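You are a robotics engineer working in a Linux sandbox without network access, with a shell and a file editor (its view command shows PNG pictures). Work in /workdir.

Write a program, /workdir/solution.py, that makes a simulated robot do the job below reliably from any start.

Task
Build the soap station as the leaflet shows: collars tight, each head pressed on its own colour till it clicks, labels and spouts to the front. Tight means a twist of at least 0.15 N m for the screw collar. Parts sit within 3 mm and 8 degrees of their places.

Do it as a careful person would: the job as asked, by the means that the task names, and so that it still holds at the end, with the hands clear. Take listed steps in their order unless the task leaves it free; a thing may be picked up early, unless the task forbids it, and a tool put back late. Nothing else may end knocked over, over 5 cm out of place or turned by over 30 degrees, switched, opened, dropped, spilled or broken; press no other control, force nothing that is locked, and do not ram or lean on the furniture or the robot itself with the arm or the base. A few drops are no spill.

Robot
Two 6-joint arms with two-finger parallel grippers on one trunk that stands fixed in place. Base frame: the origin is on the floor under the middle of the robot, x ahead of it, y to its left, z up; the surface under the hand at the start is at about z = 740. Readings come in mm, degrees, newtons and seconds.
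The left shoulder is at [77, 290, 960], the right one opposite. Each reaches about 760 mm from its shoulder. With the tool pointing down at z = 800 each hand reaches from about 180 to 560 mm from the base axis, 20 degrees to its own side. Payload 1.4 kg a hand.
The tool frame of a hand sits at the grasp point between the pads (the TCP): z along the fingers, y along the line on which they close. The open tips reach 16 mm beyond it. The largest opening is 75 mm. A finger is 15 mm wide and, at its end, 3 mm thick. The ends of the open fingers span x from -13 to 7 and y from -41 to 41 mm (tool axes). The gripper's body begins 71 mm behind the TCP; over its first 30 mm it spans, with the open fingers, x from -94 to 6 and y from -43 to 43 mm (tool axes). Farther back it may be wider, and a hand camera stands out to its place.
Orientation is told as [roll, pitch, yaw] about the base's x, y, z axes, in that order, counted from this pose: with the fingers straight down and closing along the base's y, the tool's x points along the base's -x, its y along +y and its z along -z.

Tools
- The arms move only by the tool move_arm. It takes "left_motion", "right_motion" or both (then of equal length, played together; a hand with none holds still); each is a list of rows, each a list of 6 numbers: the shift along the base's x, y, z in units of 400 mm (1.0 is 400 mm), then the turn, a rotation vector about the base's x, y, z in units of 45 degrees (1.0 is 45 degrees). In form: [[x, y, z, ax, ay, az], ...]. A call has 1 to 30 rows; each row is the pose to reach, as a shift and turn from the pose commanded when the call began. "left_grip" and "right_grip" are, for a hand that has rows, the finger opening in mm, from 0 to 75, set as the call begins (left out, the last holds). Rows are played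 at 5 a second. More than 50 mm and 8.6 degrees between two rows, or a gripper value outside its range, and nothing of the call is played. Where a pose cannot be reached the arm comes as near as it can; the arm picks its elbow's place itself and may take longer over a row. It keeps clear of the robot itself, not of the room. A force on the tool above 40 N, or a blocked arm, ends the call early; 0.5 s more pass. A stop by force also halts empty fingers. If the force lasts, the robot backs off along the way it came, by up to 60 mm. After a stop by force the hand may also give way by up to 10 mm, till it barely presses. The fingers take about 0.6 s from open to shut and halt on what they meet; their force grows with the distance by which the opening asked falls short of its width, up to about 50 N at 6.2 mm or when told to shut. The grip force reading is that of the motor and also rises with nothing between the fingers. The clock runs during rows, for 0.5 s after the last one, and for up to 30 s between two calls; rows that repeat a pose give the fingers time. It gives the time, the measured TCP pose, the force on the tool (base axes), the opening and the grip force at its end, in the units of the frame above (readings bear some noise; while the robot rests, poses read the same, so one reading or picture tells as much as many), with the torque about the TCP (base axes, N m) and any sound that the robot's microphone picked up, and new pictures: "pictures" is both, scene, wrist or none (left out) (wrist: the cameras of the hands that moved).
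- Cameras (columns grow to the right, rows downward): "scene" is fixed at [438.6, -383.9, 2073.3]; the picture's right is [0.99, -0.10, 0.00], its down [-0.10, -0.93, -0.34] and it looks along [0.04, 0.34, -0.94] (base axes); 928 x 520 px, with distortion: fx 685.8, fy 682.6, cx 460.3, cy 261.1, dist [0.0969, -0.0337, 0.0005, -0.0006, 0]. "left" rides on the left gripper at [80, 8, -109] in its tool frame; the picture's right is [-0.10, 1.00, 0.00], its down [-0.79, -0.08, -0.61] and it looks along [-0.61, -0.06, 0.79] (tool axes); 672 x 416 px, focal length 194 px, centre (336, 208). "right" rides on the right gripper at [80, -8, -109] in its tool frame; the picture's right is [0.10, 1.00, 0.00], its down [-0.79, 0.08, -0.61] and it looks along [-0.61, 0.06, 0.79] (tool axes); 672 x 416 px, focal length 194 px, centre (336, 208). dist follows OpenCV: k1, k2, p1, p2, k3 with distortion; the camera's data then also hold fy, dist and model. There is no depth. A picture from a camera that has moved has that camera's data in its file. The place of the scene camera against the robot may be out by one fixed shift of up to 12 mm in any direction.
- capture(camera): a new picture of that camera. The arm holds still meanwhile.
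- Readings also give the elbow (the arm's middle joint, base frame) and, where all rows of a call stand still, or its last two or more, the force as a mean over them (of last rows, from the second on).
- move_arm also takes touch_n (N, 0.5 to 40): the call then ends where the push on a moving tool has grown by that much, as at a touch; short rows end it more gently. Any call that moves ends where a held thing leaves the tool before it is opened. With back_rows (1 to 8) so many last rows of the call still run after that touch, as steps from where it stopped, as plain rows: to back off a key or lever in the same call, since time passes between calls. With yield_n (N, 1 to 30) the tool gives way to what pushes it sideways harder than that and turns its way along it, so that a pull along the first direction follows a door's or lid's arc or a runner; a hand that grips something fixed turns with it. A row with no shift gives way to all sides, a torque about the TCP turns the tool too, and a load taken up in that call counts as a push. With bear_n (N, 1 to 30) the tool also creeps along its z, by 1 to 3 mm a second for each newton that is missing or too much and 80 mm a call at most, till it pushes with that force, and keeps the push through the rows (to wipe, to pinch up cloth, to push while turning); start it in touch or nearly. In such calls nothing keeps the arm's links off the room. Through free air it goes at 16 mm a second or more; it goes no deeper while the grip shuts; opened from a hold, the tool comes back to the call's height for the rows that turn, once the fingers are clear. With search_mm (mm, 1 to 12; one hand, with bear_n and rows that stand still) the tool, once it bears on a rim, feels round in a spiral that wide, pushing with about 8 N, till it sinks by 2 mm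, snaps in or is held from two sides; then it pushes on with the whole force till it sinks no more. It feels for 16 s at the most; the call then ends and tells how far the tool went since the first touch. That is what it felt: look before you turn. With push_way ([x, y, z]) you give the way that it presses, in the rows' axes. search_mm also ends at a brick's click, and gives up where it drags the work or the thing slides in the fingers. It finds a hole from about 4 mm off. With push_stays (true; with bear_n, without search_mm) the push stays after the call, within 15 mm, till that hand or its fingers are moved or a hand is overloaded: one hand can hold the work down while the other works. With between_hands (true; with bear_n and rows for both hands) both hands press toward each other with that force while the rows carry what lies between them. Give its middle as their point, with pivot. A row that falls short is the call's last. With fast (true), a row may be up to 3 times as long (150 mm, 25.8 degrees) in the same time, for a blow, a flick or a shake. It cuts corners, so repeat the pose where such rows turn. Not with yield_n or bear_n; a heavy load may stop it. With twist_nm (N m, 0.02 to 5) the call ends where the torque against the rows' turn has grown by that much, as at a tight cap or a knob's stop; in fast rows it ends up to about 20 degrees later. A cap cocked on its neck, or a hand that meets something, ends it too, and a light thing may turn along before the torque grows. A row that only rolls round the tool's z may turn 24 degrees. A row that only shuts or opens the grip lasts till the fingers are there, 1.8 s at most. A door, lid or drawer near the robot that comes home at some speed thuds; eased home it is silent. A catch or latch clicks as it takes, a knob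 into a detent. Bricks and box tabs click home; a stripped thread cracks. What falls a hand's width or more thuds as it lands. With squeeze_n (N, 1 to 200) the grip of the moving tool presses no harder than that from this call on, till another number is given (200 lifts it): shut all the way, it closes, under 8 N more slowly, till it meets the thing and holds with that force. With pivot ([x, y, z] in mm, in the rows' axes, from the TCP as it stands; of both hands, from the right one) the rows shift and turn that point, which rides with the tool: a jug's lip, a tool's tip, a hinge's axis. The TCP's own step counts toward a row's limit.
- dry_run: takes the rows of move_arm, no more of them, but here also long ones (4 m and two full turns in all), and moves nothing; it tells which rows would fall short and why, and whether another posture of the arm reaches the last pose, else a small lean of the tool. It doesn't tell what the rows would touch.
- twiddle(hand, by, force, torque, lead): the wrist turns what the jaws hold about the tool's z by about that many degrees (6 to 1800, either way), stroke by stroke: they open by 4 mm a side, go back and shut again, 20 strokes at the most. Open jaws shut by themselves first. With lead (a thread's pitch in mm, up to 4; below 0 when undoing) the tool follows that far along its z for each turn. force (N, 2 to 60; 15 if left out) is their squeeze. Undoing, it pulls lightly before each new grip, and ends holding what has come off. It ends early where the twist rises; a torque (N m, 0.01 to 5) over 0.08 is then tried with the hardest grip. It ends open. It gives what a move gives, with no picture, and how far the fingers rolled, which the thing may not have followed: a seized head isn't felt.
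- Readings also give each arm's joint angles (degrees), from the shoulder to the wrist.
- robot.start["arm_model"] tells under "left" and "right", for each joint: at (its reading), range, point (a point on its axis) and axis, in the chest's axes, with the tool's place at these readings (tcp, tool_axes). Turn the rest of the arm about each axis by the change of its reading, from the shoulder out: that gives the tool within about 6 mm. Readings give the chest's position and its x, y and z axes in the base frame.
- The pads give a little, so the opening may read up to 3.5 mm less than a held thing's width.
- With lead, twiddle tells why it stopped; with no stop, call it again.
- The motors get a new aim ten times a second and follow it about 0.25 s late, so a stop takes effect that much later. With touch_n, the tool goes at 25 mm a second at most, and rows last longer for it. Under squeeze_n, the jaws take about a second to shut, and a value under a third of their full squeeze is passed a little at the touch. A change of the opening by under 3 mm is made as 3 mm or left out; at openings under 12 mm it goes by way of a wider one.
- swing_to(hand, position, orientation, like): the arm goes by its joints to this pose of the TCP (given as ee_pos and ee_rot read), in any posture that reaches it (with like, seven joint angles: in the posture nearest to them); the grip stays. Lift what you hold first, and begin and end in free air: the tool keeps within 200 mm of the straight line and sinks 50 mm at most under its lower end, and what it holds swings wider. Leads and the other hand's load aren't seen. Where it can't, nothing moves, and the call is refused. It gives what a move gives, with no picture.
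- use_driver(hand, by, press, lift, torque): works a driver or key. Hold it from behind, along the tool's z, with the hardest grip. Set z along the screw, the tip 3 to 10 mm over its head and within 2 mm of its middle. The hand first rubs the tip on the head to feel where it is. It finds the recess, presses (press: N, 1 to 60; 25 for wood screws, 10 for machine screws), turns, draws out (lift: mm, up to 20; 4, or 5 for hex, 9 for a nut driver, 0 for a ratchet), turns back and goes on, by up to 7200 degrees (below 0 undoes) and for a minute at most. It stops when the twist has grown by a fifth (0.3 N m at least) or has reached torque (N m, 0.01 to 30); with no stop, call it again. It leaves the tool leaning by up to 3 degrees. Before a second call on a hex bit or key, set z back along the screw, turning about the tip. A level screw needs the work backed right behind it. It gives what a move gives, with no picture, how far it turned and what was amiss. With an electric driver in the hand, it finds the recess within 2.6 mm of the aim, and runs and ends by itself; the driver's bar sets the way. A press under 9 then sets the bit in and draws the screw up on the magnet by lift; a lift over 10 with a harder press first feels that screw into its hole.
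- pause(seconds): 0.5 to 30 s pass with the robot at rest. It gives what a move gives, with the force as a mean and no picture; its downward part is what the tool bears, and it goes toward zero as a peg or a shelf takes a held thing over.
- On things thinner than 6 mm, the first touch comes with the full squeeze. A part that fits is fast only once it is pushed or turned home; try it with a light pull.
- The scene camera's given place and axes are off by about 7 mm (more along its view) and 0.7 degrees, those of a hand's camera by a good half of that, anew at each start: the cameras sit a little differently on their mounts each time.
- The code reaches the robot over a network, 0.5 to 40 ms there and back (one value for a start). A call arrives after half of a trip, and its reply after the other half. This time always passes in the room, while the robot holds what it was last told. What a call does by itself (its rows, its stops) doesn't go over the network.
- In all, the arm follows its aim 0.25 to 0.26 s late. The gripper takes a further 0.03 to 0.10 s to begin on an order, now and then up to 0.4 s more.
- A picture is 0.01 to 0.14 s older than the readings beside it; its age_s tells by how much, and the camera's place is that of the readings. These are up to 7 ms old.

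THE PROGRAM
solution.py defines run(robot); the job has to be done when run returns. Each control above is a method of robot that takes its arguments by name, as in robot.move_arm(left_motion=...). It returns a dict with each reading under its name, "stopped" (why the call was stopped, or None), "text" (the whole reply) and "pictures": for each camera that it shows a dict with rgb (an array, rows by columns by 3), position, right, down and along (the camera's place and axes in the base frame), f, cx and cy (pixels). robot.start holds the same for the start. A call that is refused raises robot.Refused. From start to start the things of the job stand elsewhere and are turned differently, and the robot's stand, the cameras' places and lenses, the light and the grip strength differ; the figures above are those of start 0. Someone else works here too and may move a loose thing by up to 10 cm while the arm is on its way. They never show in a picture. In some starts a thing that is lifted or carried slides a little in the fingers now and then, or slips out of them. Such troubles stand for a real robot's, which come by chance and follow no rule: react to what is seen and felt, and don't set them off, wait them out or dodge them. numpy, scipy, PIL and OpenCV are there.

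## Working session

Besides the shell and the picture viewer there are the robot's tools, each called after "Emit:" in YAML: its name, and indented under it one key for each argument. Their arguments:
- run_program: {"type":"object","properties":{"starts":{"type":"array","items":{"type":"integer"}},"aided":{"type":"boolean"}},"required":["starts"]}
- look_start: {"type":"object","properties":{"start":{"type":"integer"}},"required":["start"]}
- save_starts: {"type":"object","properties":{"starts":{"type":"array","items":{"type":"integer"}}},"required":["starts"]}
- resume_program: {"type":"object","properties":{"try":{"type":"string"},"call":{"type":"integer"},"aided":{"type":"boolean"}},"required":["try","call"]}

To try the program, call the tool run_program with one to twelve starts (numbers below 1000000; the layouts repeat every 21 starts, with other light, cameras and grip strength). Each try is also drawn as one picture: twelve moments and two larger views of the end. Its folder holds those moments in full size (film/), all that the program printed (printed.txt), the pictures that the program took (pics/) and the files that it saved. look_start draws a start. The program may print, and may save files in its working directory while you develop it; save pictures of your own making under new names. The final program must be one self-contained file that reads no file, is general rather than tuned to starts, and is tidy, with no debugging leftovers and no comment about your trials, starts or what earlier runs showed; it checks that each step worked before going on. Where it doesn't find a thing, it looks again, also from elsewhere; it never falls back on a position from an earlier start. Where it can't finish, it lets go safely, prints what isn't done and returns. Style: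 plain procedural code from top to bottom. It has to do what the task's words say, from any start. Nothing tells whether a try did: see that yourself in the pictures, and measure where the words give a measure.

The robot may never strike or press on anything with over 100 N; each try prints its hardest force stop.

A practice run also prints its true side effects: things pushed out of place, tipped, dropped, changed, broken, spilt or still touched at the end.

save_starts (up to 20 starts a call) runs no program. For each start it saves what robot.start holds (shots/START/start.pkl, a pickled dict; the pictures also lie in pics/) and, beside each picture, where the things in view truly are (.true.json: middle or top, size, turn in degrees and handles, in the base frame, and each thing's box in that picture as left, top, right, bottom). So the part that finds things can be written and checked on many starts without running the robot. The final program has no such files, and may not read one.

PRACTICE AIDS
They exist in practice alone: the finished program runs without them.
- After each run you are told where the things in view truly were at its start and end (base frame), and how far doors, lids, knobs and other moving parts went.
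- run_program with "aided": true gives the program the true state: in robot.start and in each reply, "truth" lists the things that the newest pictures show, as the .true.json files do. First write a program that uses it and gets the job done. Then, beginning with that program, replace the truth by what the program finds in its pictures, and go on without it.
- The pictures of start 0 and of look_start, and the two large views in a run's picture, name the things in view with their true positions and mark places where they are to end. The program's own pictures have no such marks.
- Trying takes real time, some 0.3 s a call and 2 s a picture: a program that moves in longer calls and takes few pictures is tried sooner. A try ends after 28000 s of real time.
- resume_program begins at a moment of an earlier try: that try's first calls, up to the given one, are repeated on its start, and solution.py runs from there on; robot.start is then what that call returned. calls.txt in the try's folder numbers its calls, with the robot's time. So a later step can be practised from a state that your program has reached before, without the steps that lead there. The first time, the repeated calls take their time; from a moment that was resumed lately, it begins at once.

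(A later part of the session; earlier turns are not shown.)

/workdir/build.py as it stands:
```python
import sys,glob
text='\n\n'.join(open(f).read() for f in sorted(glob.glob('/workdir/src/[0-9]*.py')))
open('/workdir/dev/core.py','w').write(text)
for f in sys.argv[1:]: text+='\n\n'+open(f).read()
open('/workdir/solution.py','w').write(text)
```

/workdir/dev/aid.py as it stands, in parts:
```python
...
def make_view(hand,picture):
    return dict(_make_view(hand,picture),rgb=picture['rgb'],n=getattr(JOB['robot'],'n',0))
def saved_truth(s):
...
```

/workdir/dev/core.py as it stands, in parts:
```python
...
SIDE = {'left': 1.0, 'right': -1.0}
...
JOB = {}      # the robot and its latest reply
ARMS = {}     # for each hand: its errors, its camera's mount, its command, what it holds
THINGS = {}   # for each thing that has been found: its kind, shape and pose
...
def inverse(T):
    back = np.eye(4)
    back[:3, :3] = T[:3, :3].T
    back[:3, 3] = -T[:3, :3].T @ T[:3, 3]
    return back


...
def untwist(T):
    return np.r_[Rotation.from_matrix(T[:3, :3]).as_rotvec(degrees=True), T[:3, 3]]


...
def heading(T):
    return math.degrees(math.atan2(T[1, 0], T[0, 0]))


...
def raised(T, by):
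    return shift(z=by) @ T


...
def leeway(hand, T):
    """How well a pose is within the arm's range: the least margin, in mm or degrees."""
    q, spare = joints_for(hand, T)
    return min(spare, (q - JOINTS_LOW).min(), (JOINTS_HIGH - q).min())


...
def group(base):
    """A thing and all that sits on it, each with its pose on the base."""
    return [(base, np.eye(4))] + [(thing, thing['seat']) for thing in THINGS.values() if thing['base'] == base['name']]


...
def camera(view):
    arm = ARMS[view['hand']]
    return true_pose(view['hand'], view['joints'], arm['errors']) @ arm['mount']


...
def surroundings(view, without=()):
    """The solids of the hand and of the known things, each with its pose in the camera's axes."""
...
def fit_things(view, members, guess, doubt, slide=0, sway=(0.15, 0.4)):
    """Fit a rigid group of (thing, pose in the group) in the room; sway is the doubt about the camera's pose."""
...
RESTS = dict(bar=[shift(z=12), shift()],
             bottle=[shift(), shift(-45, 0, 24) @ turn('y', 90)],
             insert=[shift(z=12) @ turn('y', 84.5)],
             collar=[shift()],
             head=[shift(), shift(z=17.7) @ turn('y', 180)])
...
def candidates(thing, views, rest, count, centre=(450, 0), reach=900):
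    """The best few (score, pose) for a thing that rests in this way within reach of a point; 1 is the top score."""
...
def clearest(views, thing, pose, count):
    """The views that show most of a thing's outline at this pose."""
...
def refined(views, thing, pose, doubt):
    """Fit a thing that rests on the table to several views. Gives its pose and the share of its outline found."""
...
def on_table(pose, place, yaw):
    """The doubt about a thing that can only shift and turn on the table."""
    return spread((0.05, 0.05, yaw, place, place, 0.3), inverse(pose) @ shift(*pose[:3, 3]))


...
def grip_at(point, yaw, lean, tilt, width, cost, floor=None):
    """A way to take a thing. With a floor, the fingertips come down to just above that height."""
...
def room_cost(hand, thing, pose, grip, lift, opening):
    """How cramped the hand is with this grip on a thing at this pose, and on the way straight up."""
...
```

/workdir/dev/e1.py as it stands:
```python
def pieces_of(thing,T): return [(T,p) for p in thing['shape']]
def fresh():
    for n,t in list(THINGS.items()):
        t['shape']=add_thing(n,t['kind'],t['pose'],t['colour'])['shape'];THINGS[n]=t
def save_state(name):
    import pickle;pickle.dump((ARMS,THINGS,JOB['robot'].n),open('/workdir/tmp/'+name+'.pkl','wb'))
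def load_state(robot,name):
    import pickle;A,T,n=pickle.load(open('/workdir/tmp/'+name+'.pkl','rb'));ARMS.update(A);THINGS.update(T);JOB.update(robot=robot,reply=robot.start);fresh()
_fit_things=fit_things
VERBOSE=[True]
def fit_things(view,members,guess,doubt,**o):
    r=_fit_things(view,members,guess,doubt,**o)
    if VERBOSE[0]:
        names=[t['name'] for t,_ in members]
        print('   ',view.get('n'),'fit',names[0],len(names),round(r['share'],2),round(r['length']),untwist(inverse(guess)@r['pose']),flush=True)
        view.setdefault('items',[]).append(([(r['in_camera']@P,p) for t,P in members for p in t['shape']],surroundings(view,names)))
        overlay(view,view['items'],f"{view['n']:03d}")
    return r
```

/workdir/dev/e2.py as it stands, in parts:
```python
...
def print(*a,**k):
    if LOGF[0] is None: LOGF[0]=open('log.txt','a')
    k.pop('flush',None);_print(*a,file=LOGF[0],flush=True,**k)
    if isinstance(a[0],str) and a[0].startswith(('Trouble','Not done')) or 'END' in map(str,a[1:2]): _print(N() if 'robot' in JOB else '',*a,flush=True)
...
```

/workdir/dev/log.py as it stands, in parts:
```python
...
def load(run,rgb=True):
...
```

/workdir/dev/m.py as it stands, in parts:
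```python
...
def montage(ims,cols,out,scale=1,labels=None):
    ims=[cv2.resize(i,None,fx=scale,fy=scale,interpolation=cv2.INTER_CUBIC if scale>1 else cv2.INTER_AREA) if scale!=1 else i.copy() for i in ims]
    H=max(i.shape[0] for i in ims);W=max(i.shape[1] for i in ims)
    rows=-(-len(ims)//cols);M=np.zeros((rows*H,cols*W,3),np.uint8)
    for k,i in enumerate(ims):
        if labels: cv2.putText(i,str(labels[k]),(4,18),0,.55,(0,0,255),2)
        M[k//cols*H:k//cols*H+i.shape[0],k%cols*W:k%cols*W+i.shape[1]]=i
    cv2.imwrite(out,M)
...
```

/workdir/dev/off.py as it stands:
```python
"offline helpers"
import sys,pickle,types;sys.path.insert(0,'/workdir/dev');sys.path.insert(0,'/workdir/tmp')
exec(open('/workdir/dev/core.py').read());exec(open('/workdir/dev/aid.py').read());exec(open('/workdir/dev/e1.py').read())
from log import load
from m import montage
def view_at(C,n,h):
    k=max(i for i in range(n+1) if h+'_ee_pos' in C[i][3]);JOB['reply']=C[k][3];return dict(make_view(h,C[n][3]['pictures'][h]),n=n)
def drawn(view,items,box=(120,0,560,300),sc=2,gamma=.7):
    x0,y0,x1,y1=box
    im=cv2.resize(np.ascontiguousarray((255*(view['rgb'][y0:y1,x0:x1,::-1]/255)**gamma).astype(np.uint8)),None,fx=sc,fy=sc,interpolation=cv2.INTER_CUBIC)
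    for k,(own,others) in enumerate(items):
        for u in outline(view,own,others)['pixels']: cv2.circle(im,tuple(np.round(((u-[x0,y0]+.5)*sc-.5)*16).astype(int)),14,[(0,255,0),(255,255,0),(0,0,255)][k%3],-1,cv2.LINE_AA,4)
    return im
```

```bash
cd /workdir && python build.py dev/aid.py dev/e1.py dev/e2.py && cat > tmp/b7.py <<'E'
exec(open('/workdir/dev/off.py').read())
import glob
for run in ('027_start70','027_start68','027_start77','027_start73'):
    f=[x for x in sorted(glob.glob(f'runs/{run}/state_*.pkl')) if sum(t['base']=='holder' for t in pickle.load(open(x,'rb'))[1].values())==3][0]
    A,T,R,P=pickle.load(open(f,'rb'));ARMS.update(A);THINGS.clear();THINGS.update(T);bar=THINGS['bar']
    print(run,f,bar['pose'][:3,3],heading(bar['pose']),'holder',THINGS['holder']['pose'][:3,3],heading(THINGS['holder']['pose']))
    for x in (0,25,50,75,105):
        line=f'x {x:3d}:'
        for skew,tilt in ((0,0),(0,14),(15,0),(25,0),(32,0),(15,7),(25,7),(15,14),(25,14),(32,14)):
            best=(-99,)
            for hand,sx,yaw,ss,st,lean in itertools.product(SIDE,(1,-1),(0,180),(1,-1),(1,-1),(30,38,45,50,54)):
                g=grip_at((sx*x,0,0),yaw+ss*skew,lean,st*tilt,42+skew/2,0,-9 if tilt else -5)
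                Tt=bar['pose']@g['pose'];l=min(leeway(hand,Tt),leeway(hand,raised(Tt,45)))
                if l>best[0] and room_cost(hand,bar,bar['pose'],g,45,g['opening'])<math.inf: best=(l,hand[0],lean)
            line+=f' s{skew}t{tilt}:'+(f'{best[0]:.0f}{best[1]}{best[2]}' if len(best)>1 else '-')
        print(line)
E
python tmp/b7.py; awk '/take (left|right) bar/{p=1} p' runs/027_start81/log.txt | grep -v "^      " | cut -c1-150 | head -90
```

```text
027_start70 runs/027_start70/state_0155.pkl [663.1  39.7 752. ] 96.82002344626532 holder [446.4  58.  740. ] -81.39116135698512
x   0: s0t0:-52l50 s0t14:2l50 s15t0:-15l50 s25t0:3l50 s32t0:-3l45 s15t7:-7l45 s25t7:-16l50 s15t14:-32l30 s25t14:-38l50 s32t14:-21l50
x  25: s0t0:-46l50 s0t14:11l50 s15t0:-7l50 s25t0:12l50 s32t0:7l45 s15t7:2l45 s25t7:-8l50 s15t14:-20l30 s25t14:-32l50 s32t14:-13l50
x  50: s0t0:-41l50 s0t14:18l50 s15t0:-1l50 s25t0:20l50 s32t0:16l45 s15t7:11l45 s25t7:-1l50 s15t14:-9l30 s25t14:-26l50 s32t14:-7l50
x  75: s0t0:-36l50 s0t14:24l50 s15t0:5l50 s25t0:- s32t0:- s15t7:18l45 s25t7:-86l38 s15t14:0l30 s25t14:-43l38 s32t14:-49l50
x 105: s0t0:- s0t14:- s15t0:- s25t0:33l50 s32t0:47l50 s15t7:- s25t7:-55l30 s15t14:-40l30 s25t14:- s32t14:2l50
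027_start68 runs/027_start68/state_0129.pkl [636.   82.4 752. ] 90.77774605670358 holder [507.1  82.5 740. ] -79.62457219673995
x   0: s0t0:-27l50 s0t14:36l50 s15t0:16l50 s25t0:39l50 s32t0:37l45 s15t7:31l45 s25t7:15l50 s15t14:17l30 s25t14:-12l50 s32t14:8l50
x  25: s0t0:-25l50 s0t14:39l50 s15t0:19l50 s25t0:43l50 s32t0:42l45 s15t7:36l45 s25t7:18l50 s15t14:24l30 s25t14:-10l50 s32t14:11l50
x  50: s0t0:-25l50 s0t14:41l50 s15t0:21l50 s25t0:46l50 s32t0:46l45 s15t7:39l45 s25t7:20l50 s15t14:31l30 s25t14:-10l50 s32t14:12l50
x  75: s0t0:-26l50 s0t14:41l50 s15t0:12l45 s25t0:- s32t0:- s15t7:41l45 s25t7:-38l38 s15t14:36l30 s25t14:-24l38 s32t14:-6l50
x 105: s0t0:- s0t14:- s15t0:- s25t0:46l50 s32t0:50l45 s15t7:- s25t7:-3l30 s15t14:13l30 s25t14:- s32t14:9l50
027_start77 runs/027_start77/state_0163.pkl [620.6 157.  752. ] 79.48154486821971 holder [428.5 114.  740. ] 90.36760549322388
x   0: s0t0:-41l30 s0t14:21l38 s15t0:-1l50 s25t0:31l50 s32t0:39l45 s15t7:28l45 s25t7:23l30 s15t14:40l30 s25t14:-23l30 s32t14:-12l50
x  25: s0t0:-40l30 s0t14:25l45 s15t0:0l45 s25t0:36l50 s32t0:43l45 s15t7:32l45 s25t7:24l30 s15t14:40l30 s25t14:-20l30 s32t14:-6l50
x  50: s0t0:-38l38 s0t14:29l45 s15t0:4l45 s25t0:39l50 s32t0:45l45 s15t7:35l45 s25t7:23l30 s15t14:39l30 s25t14:-19l30 s32t14:-1l50
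x  75: s0t0:-27r50 s0t14:31l45 s15t0:6l45 s25t0:- s32t0:- s15t7:9l45 s25t7:-13l38 s15t14:31l30 s25t14:-19l30 s32t14:3l50
x 105: s0t0:- s0t14:- s15t0:- s25t0:42l50 s32t0:44l45 s15t7:- s25t7:22l30 s15t14:38l30 s25t14:- s32t14:14r50
027_start73 runs/027_start73/state_0174.pkl [610.2  34.7 752. ] 86.66532003546725 holder [464.5  63.2 740. ] -88.28466038802074
x   0: s0t0:-25l50 s0t14:37l50 s15t0:18l50 s25t0:41l50 s32t0:38l45 s15t7:32l45 s25t7:17l50 s15t14:17l30 s25t14:-10l50 s32t14:10l50
x  25: s0t0:-17r50 s0t14:40l50 s15t0:21l50 s25t0:45l50 s32t0:44l45 s15t7:37l45 s25t7:20l50 s15t14:25l30 s25t14:-9l50 s32t14:12l50
x  50: s0t0:-10r50 s0t14:42l50 s15t0:23l50 s25t0:48l50 s32t0:48l45 s15t7:41l45 s25t7:22l50 s15t14:32l30 s25t14:-8l50 s32t14:14l50
x  75: s0t0:-24l50 s0t14:42l50 s15t0:23l50 s25t0:- s32t0:- s15t7:43l45 s25t7:-38l38 s15t14:37l30 s25t14:-13r38 s32t14:-5l50
x 105: s0t0:- s0t14:- s15t0:- s25t0:45l50 s32t0:51l45 s15t7:- s25t7:-5l30 s15t14:10l30 s25t14:- s32t14:12l50
147 take left bar w42.0 [-11.1 547.7 761.5 -36.2  30.    0. ] in thing [-180.   30.    0.]
    149 TRUE locking bar on holder [ 47.4 119.5] foot 12.0 yaw -2 tilt 0
149 take_stock 
Trouble: the bar is no longer where it was
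149 state 246 s cpu 43
149 search bar
153 take left bar w42.0 [-14.7 573.9 765.5 -32.3  30.    0. ] in thing [-180.   30.    0.]
    155 TRUE locking bar on holder [ 47.4 119.5] foot 12.0 yaw -2 tilt 0
155 take_stock 
    155 fit bar 1 0.41 178 [ 0.1  0.4  0.1  1.1 -1.   0.7]
    161 TRUE locking bar on holder [ 47.4 119.5] foot 12.0 yaw -2 tilt 0
    161 fit bar 1 0.47 173 [ 0.1 -0.  -0.  -0.4  0.2  0.2]
    164 TRUE locking bar on holder [ 46.7 118.8] foot 52.0 yaw -2 tilt 0
    164 fit bar 1 0.82 145 [-0.   0.1  0.  -0.9  0.5  2.5]
164 line_up [-24.1 474.2 851.3 -21.4  29.9  -0. ]
    167 TRUE locking bar on holder [-0.7 40.3] foot 141.0 yaw 0 tilt 1
    167 fit bar 1 0.62 138 [ 0.  -0.2  0.  -0.1 -0.  -0.2]
    167 fit holder 4 0.39 154 [-0.2 -0.6  0.3  0.4  1.1  0.2]
    EST bar [  0.5  39.7 143.2] -179.8
    169 TRUE locking bar on holder [ -4.2 -36.8] foot 139.0 yaw 0 tilt 1
    169 fit bar 1 0.62 141 [ 0.2  1.1  0.6 -0.6 -0.6  0.7]
    169 fit holder 4 0.39 150 [ 0.2 -0.1 -0.4  1.3 -2.1 -0.7]
    EST bar [ -2.  -36.5 141.8] -179.3
170 lower 
    183 TRUE locking bar on holder [-0.7 -0.7] foot 110.0 yaw 0 tilt 1
    183 fit bar 1 0.55 121 [ 0.4 -1.  -0.6 -1.   0.6 -0.9]
183 let_go 
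185 state 298 s cpu 49
185 check 
    186 TRUE locking bar on holder [-0.7 -0.7] foot 103.0 yaw 0 tilt 0
    186 fit holder 5 0.36 328 [ 1.  -0.3 -0.3  0.3  1.8  1.2]
    186 fit bar 1 0.65 108 [ 0.6 -0.2 -0.1 -1.7 -0.  -0.2]
186 state 298 s cpu 49
186 take right insert 2 w13 [ 19.2 725.4 855.9  -0.1  78.    0. ] in thing [-91.5  78.    0. ]
    189 TRUE pump insert on holder [294.2  66.5] foot 5.0 yaw -26 tilt 0
189 take_stock 
    189 fit block 4 0.46 262 [-0.7 -0.7 -0.5 -0.4  1.8 -3.6]
    195 TRUE pump insert on holder [294.2  66.5] foot 5.0 yaw -26 tilt 0
    195 fit block 4 0.69 178 [-0.1  0.  -0.  -0.9  2.5 -0.2]
    201 TRUE pump insert on holder [294.2  66.5] foot 5.0 yaw -26 tilt 0
    201 fit block 4 0.72 181 [-0.1  0.1  0.5  2.1  0.3 -0.4]
    204 TRUE pump insert on holder [294.9  64.3] foot 107.0 yaw -26 tilt 0
    204 fit insert 2 1 0.41 104 [-2.4 -0.5 -0.1  0.3 -0.8 -0.4]
204 line_up [ 35.7 594.1 887.4 -20.8  75.7  -0.7]
    206 TRUE pump insert on holder [75.7  0.7] foot 144.0 yaw -30 tilt 3
    206 fit insert 2 1 0.61 109 [ 2.4  0.2 -0.1  0.2  0.4  0.6]
    206 fit holder 5 0.0 0 [ 0. -0. -0.  0. -0.  0.]
    206 fit holder 5 0.0 0 [ 0. -0. -0.  0. -0.  0.]
Trouble: the holder is no longer where it was
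206 state 332 s cpu 52
206 set_down 
    208 TRUE pump insert on holder [294.2  65.1] foot 116.0 yaw -26 tilt 1
    208 fit insert 2 1 0.41 109 [ 1.3  0.  -0.3 -0.1  0.1  0.1]
208 lower 
219 let_go 
221 search holder
Not done: the holder is nowhere to be seen, and the steps after it are left
294 END 495 s; fitted 4
```

```bash
cd /workdir && R=runs/027_start81; python dev/m.py tmp/m.png 2 1.1 $R/im/149_left.png $R/im/155_left.png $R/im/206_right.png $R/im/204_right.png; grep -n "Trouble" -B3 $R/log.txt | head -30 | cut -c1-150
```

```text
47-77 take left orange bottle w48 [  8.2 424.8 815.9 -47.1  10.    0. ] in thing [ 0. 10.  0.]
48-    79 TRUE lotion bottle on holder [-196.6  165.5] foot 0.0 yaw 6 tilt 0
49-79 take_stock 
50:Trouble: the bar is no longer where it was
--
129-147 take left bar w42.0 [-11.1 547.7 761.5 -36.2  30.    0. ] in thing [-180.   30.    0.]
130-    149 TRUE locking bar on holder [ 47.4 119.5] foot 12.0 yaw -2 tilt 0
131-149 take_stock 
132:Trouble: the bar is no longer where it was
--
186-    206 fit insert 2 1 0.61 109 [ 2.4  0.2 -0.1  0.2  0.4  0.6]
187-    206 fit holder 5 0.0 0 [ 0. -0. -0.  0. -0.  0.]
188-    206 fit holder 5 0.0 0 [ 0. -0. -0.  0. -0.  0.]
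189:Trouble: the holder is no longer where it was
```

View /workdir/tmp/m.png

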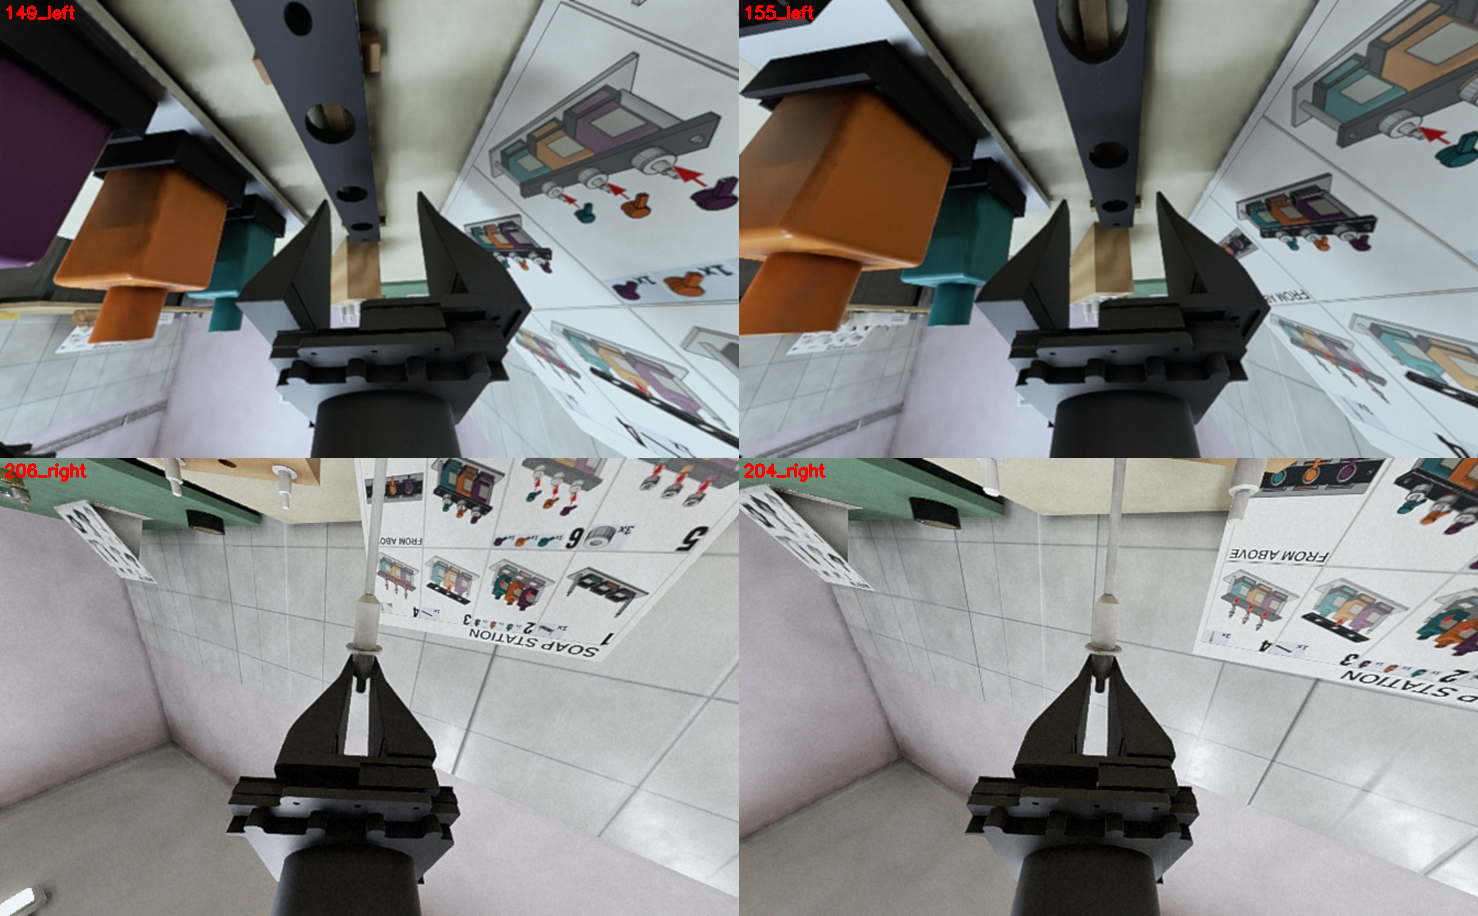

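```bash
cd /workdir && cat > tmp/d6.py <<'E'
exec(open('/workdir/dev/off.py').read())
import glob
def state(run,n):
    f=[x for x in sorted(glob.glob(f'{run}/state_*.pkl')) if int(x[-8:-4])<=n][-1]
    A,T,R,P=pickle.load(open(f,'rb'));ARMS.update(A);THINGS.clear();THINGS.update(T);JOB['places']=P
if __name__=='__main__':
  run='runs/027_start81';C=load(run);ims=[];VERBOSE[0]=False
  for n in (79,149):
    state(run,n-1);v=view_at(C,n,'left');th=THINGS['bar']
    for sl,sw in ((9,(.3,1.5)),(21,(1,4))):
        r=fit_things(v,group(th),th['pose'],on_table(th['pose'],4,4),slide=sl,sway=sw);print(n,r['share'],r['length'],untwist(inverse(th['pose'])@r['pose']))
        ims.append(drawn(v,[(pieces_of(th,r['in_camera']),surroundings(v,['bar'])),(pieces_of(th,inverse(camera(v))@th['pose']),surroundings(v,['bar']))],(0,0,672,300),1.15))
  montage(ims,2,'tmp/m.png')
E
python tmp/d6.py
```

```text
Traceback (most recent call last):
  File "/workdir/tmp/d6.py", line 9, in <module>
    state(run,n-1);v=view_at(C,n,'left');th=THINGS['bar']
                     ~~~~~~~^^^^^^^^^^^^
  File "<string>", line 7, in view_at
  File "<string>", line 29, in make_view
KeyError: 'robot'
```

View /workdir/tmp/m.png

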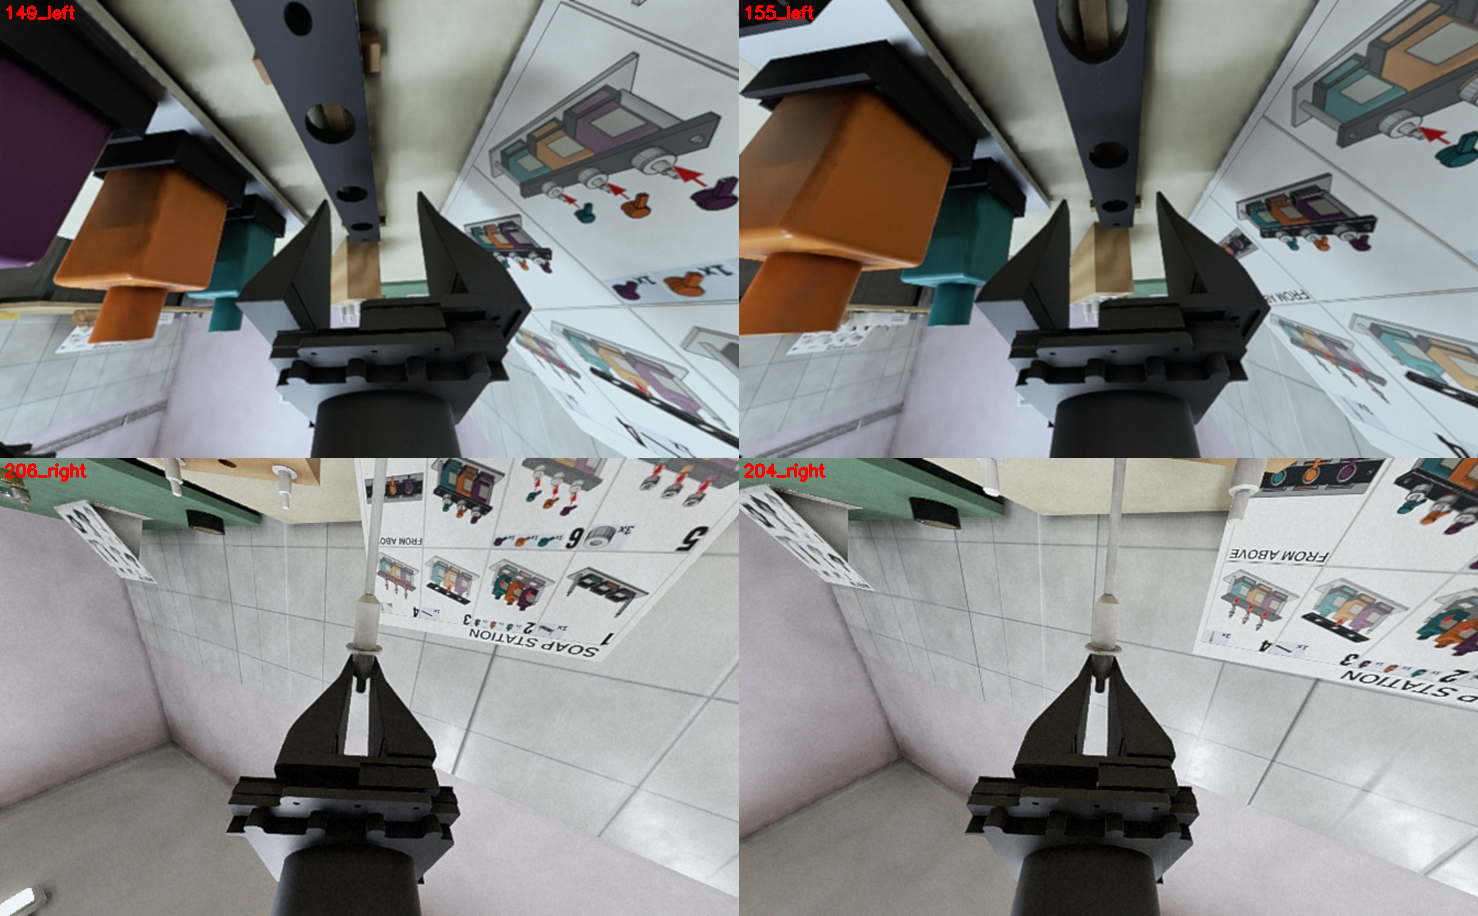

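```bash
cd /workdir && sed -i "s/getattr(JOB\['robot'\],'n',0)/getattr(JOB.get('robot'),'n',0)/" dev/aid.py && python tmp/d6.py
```

```text
79 0.21229962644707429 57.838306730459266 [-0.1 -0.  -2.4 -0.3 -5.6 -0.3]
79 0.2826704255368617 67.0229965469685 [ -0.7  -0.1   1.6  -0.7 -13.8  -0.9]
149 0.06412647395787009 138.17847461342916 [ 0.  -0.  -0.9 -1.9  4.1 -1. ]
149 0.07311831436441027 154.0749832882907 [ 0.7  2.3 -1.3 -2.2  4.4  2.7]
```

View /workdir/tmp/m.png

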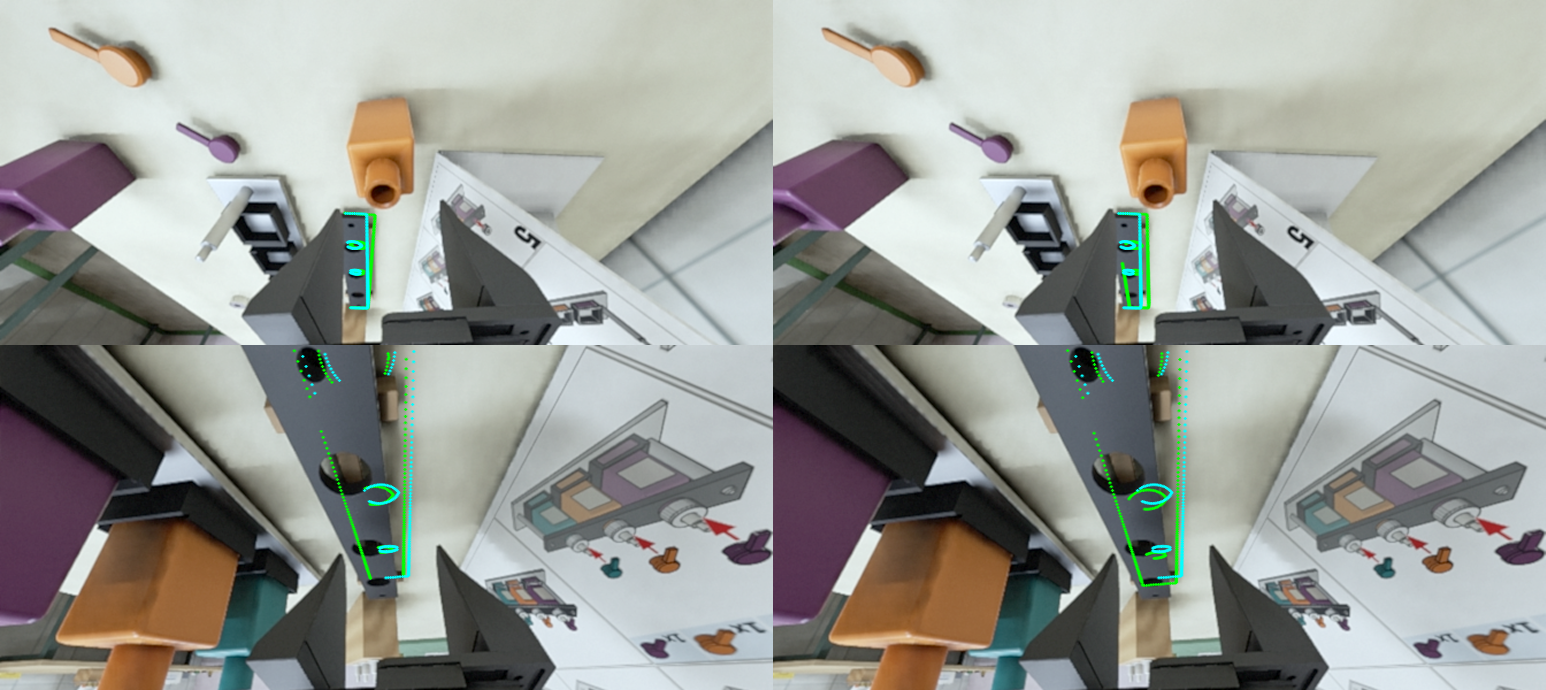

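```bash
cd /workdir && cat > tmp/d7.py <<'E'
exec(open('/workdir/tmp/d6.py').read().split('if __name__')[0])
run='runs/027_start81';C=load(run);VERBOSE[0]=False
for f in sorted(glob.glob(run+'/state_*.pkl'))[:12]:
    n=int(f[-8:-4]);state(run,n);b=THINGS['bar']['pose']
    if b is not None: P=inverse(THINGS['holder']['pose'])@b;print(n,P[:3,3],heading(P))
state(run,79);print([(c[0],c[2]) for c in C[79:90] if c[1]=='capture'])
views=[view_at(C,c[0],c[2]['camera']) for c in C[80:88] if c[1]=='capture'][:2]
th=THINGS['bar'];ims=[]
for rest in RESTS['bar']:
    for score,g in candidates(th,views,rest,3,centre=th['last'][:2,3],reach=250):
        pose,share=refined(clearest(views,th,g,3),th,g,on_table(g,6,12));H=inverse(THINGS['holder']['pose'])
        print(round(score,2),round(share,2),(H@g)[:3,3],round(heading(H@g)),(H@pose)[:3,3],round(heading(H@pose)))
        if len(ims)<4 and score>.3: ims+=[drawn(v,[(pieces_of(th,inverse(camera(v))@pose),surroundings(v,['bar'])),(pieces_of(th,inverse(camera(v))@g),surroundings(v,['bar']))],(0,0,672,330),1.15) for v in views]
montage(ims,2,'tmp/m.png')
E
python tmp/d7.py
```

```text
39 [ 49. 119.  12.] 178.13208749867056
76 [ 49. 119.  12.] 178.13208749867056
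77 [ 49. 119.  12.] 178.13208749867056
115 [  8.7 136.    0. ] 178.10739822830755
116 [  8.7 136.    0. ] 178.10739822830755
146 [  8.7 136.    0. ] 178.10739822830755
147 [  8.7 136.    0. ] 178.10739822830755
185 [  0.   0. 102.] 180.0
186 [  0.   0. 102.] 180.0
[(79, {'camera': 'left'}), (81, {'camera': 'left'}), (84, {'camera': 'right'}), (87, {'camera': 'left'})]
0.35 0.26 [ 81.7 120.1  12. ] 177 [ 86.6 104.6  18.2] 178
0.3 0.27 [ 11.  122.4  12. ] -179 [ 19.9 104.8  19.7] 178
0.19 0.38 [155.3 115.   12. ] 161 [155.4 117.8   9.6] 179
0.31 0.29 [ 92.8 148.5   0. ] 177 [ 91.3 132.9   1.2] 179
0.27 0.37 [  5.1 150.6   0. ] 177 [  8.7 136.    0.8] 178
0.24 0.41 [ 47.6 148.1   0. ] -175 [ 45.8 138.6  -1.5] 179
```

View /workdir/tmp/m.png

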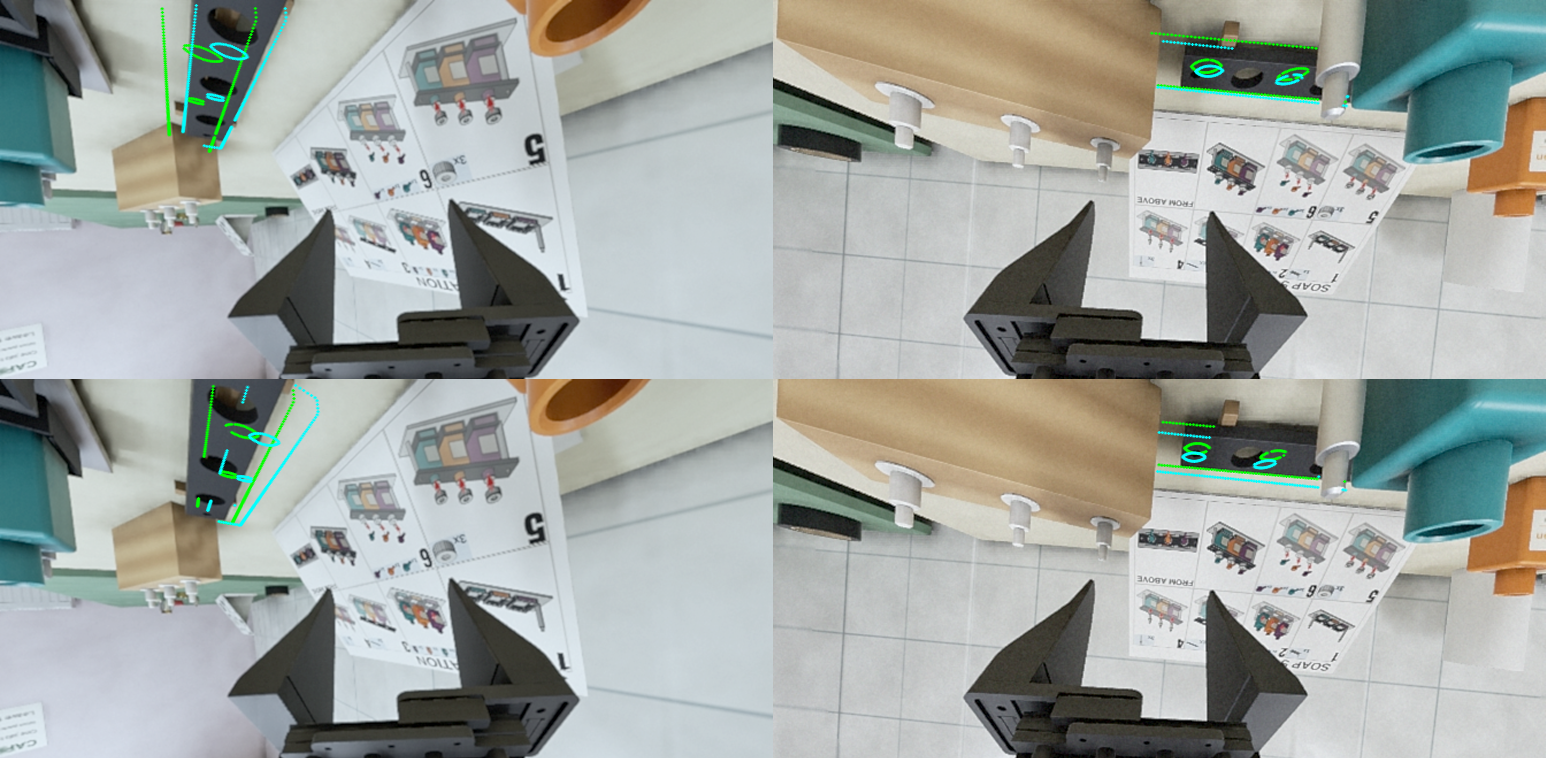

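```bash
cd /workdir && cat > tmp/d8.py <<'E'
exec(open('/workdir/tmp/d6.py').read().split('if __name__')[0])
run='runs/027_start81';C=load(run);VERBOSE[0]=False
state(run,78);v=view_at(C,79,'left');th=THINGS['bar'];ims=[]
for sl in (0,9):
    r=fit_things(v,group(th),th['pose'],on_table(th['pose'],4,4),slide=sl,sway=(.3,1.5));print(r['share'],r['length'],untwist(inverse(th['pose'])@r['pose']))
    ims.append(drawn(v,[(pieces_of(th,r['in_camera']),surroundings(v,['bar']))],(270,170,360,290),6,1))
ims.append(drawn(v,[(pieces_of(th,inverse(camera(v))@th['pose']),surroundings(v,['bar']))],(270,170,360,290),6,1))
print(v['tones'][200,312:330].round(2).tolist())
montage(ims,3,'tmp/m.png')
E
python tmp/d8.py
```

```text
0.25049865252014747 53.18564998525862 [-0.  -0.   0.2 -0.2 -1.4 -0.1]
0.21229962644707429 57.838306730459266 [-0.1 -0.  -2.4 -0.3 -5.6 -0.3]
[[0.30000001192092896, -0.019999999552965164, -0.05999999865889549], [0.30000001192092896, -0.019999999552965164, -0.07000000029802322], [0.3100000023841858, -0.019999999552965164, -0.07000000029802322], [0.3100000023841858, -0.009999999776482582, -0.05999999865889549], [0.3100000023841858, -0.019999999552965164, -0.05999999865889549], [0.30000001192092896, -0.009999999776482582, -0.03999999910593033], [0.2800000011920929, 0.009999999776482582, -0.0], [0.33000001311302185, 0.05000000074505806, 0.05000000074505806], [0.3799999952316284, 0.07999999821186066, 0.10000000149011612], [0.4300000071525574, 0.10000000149011612, 0.12999999523162842], [0.5299999713897705, 0.10999999940395355, 0.1599999964237213], [0.6000000238418579, 0.10000000149011612, 0.15000000596046448], [0.6000000238418579, 0.07000000029802322, 0.12999999523162842], [0.6600000262260437, 0.03999999910593033, 0.07999999821186066], [0.7200000286102295, 0.019999999552965164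, 0.05999999865889549], [0.7400000095367432, 0.009999999776482582, 0.05000000074505806], [0.7900000214576721, 0.0, 0.05000000074505806], [0.8700000047683716, 0.0, 0.029999999329447746]]
```

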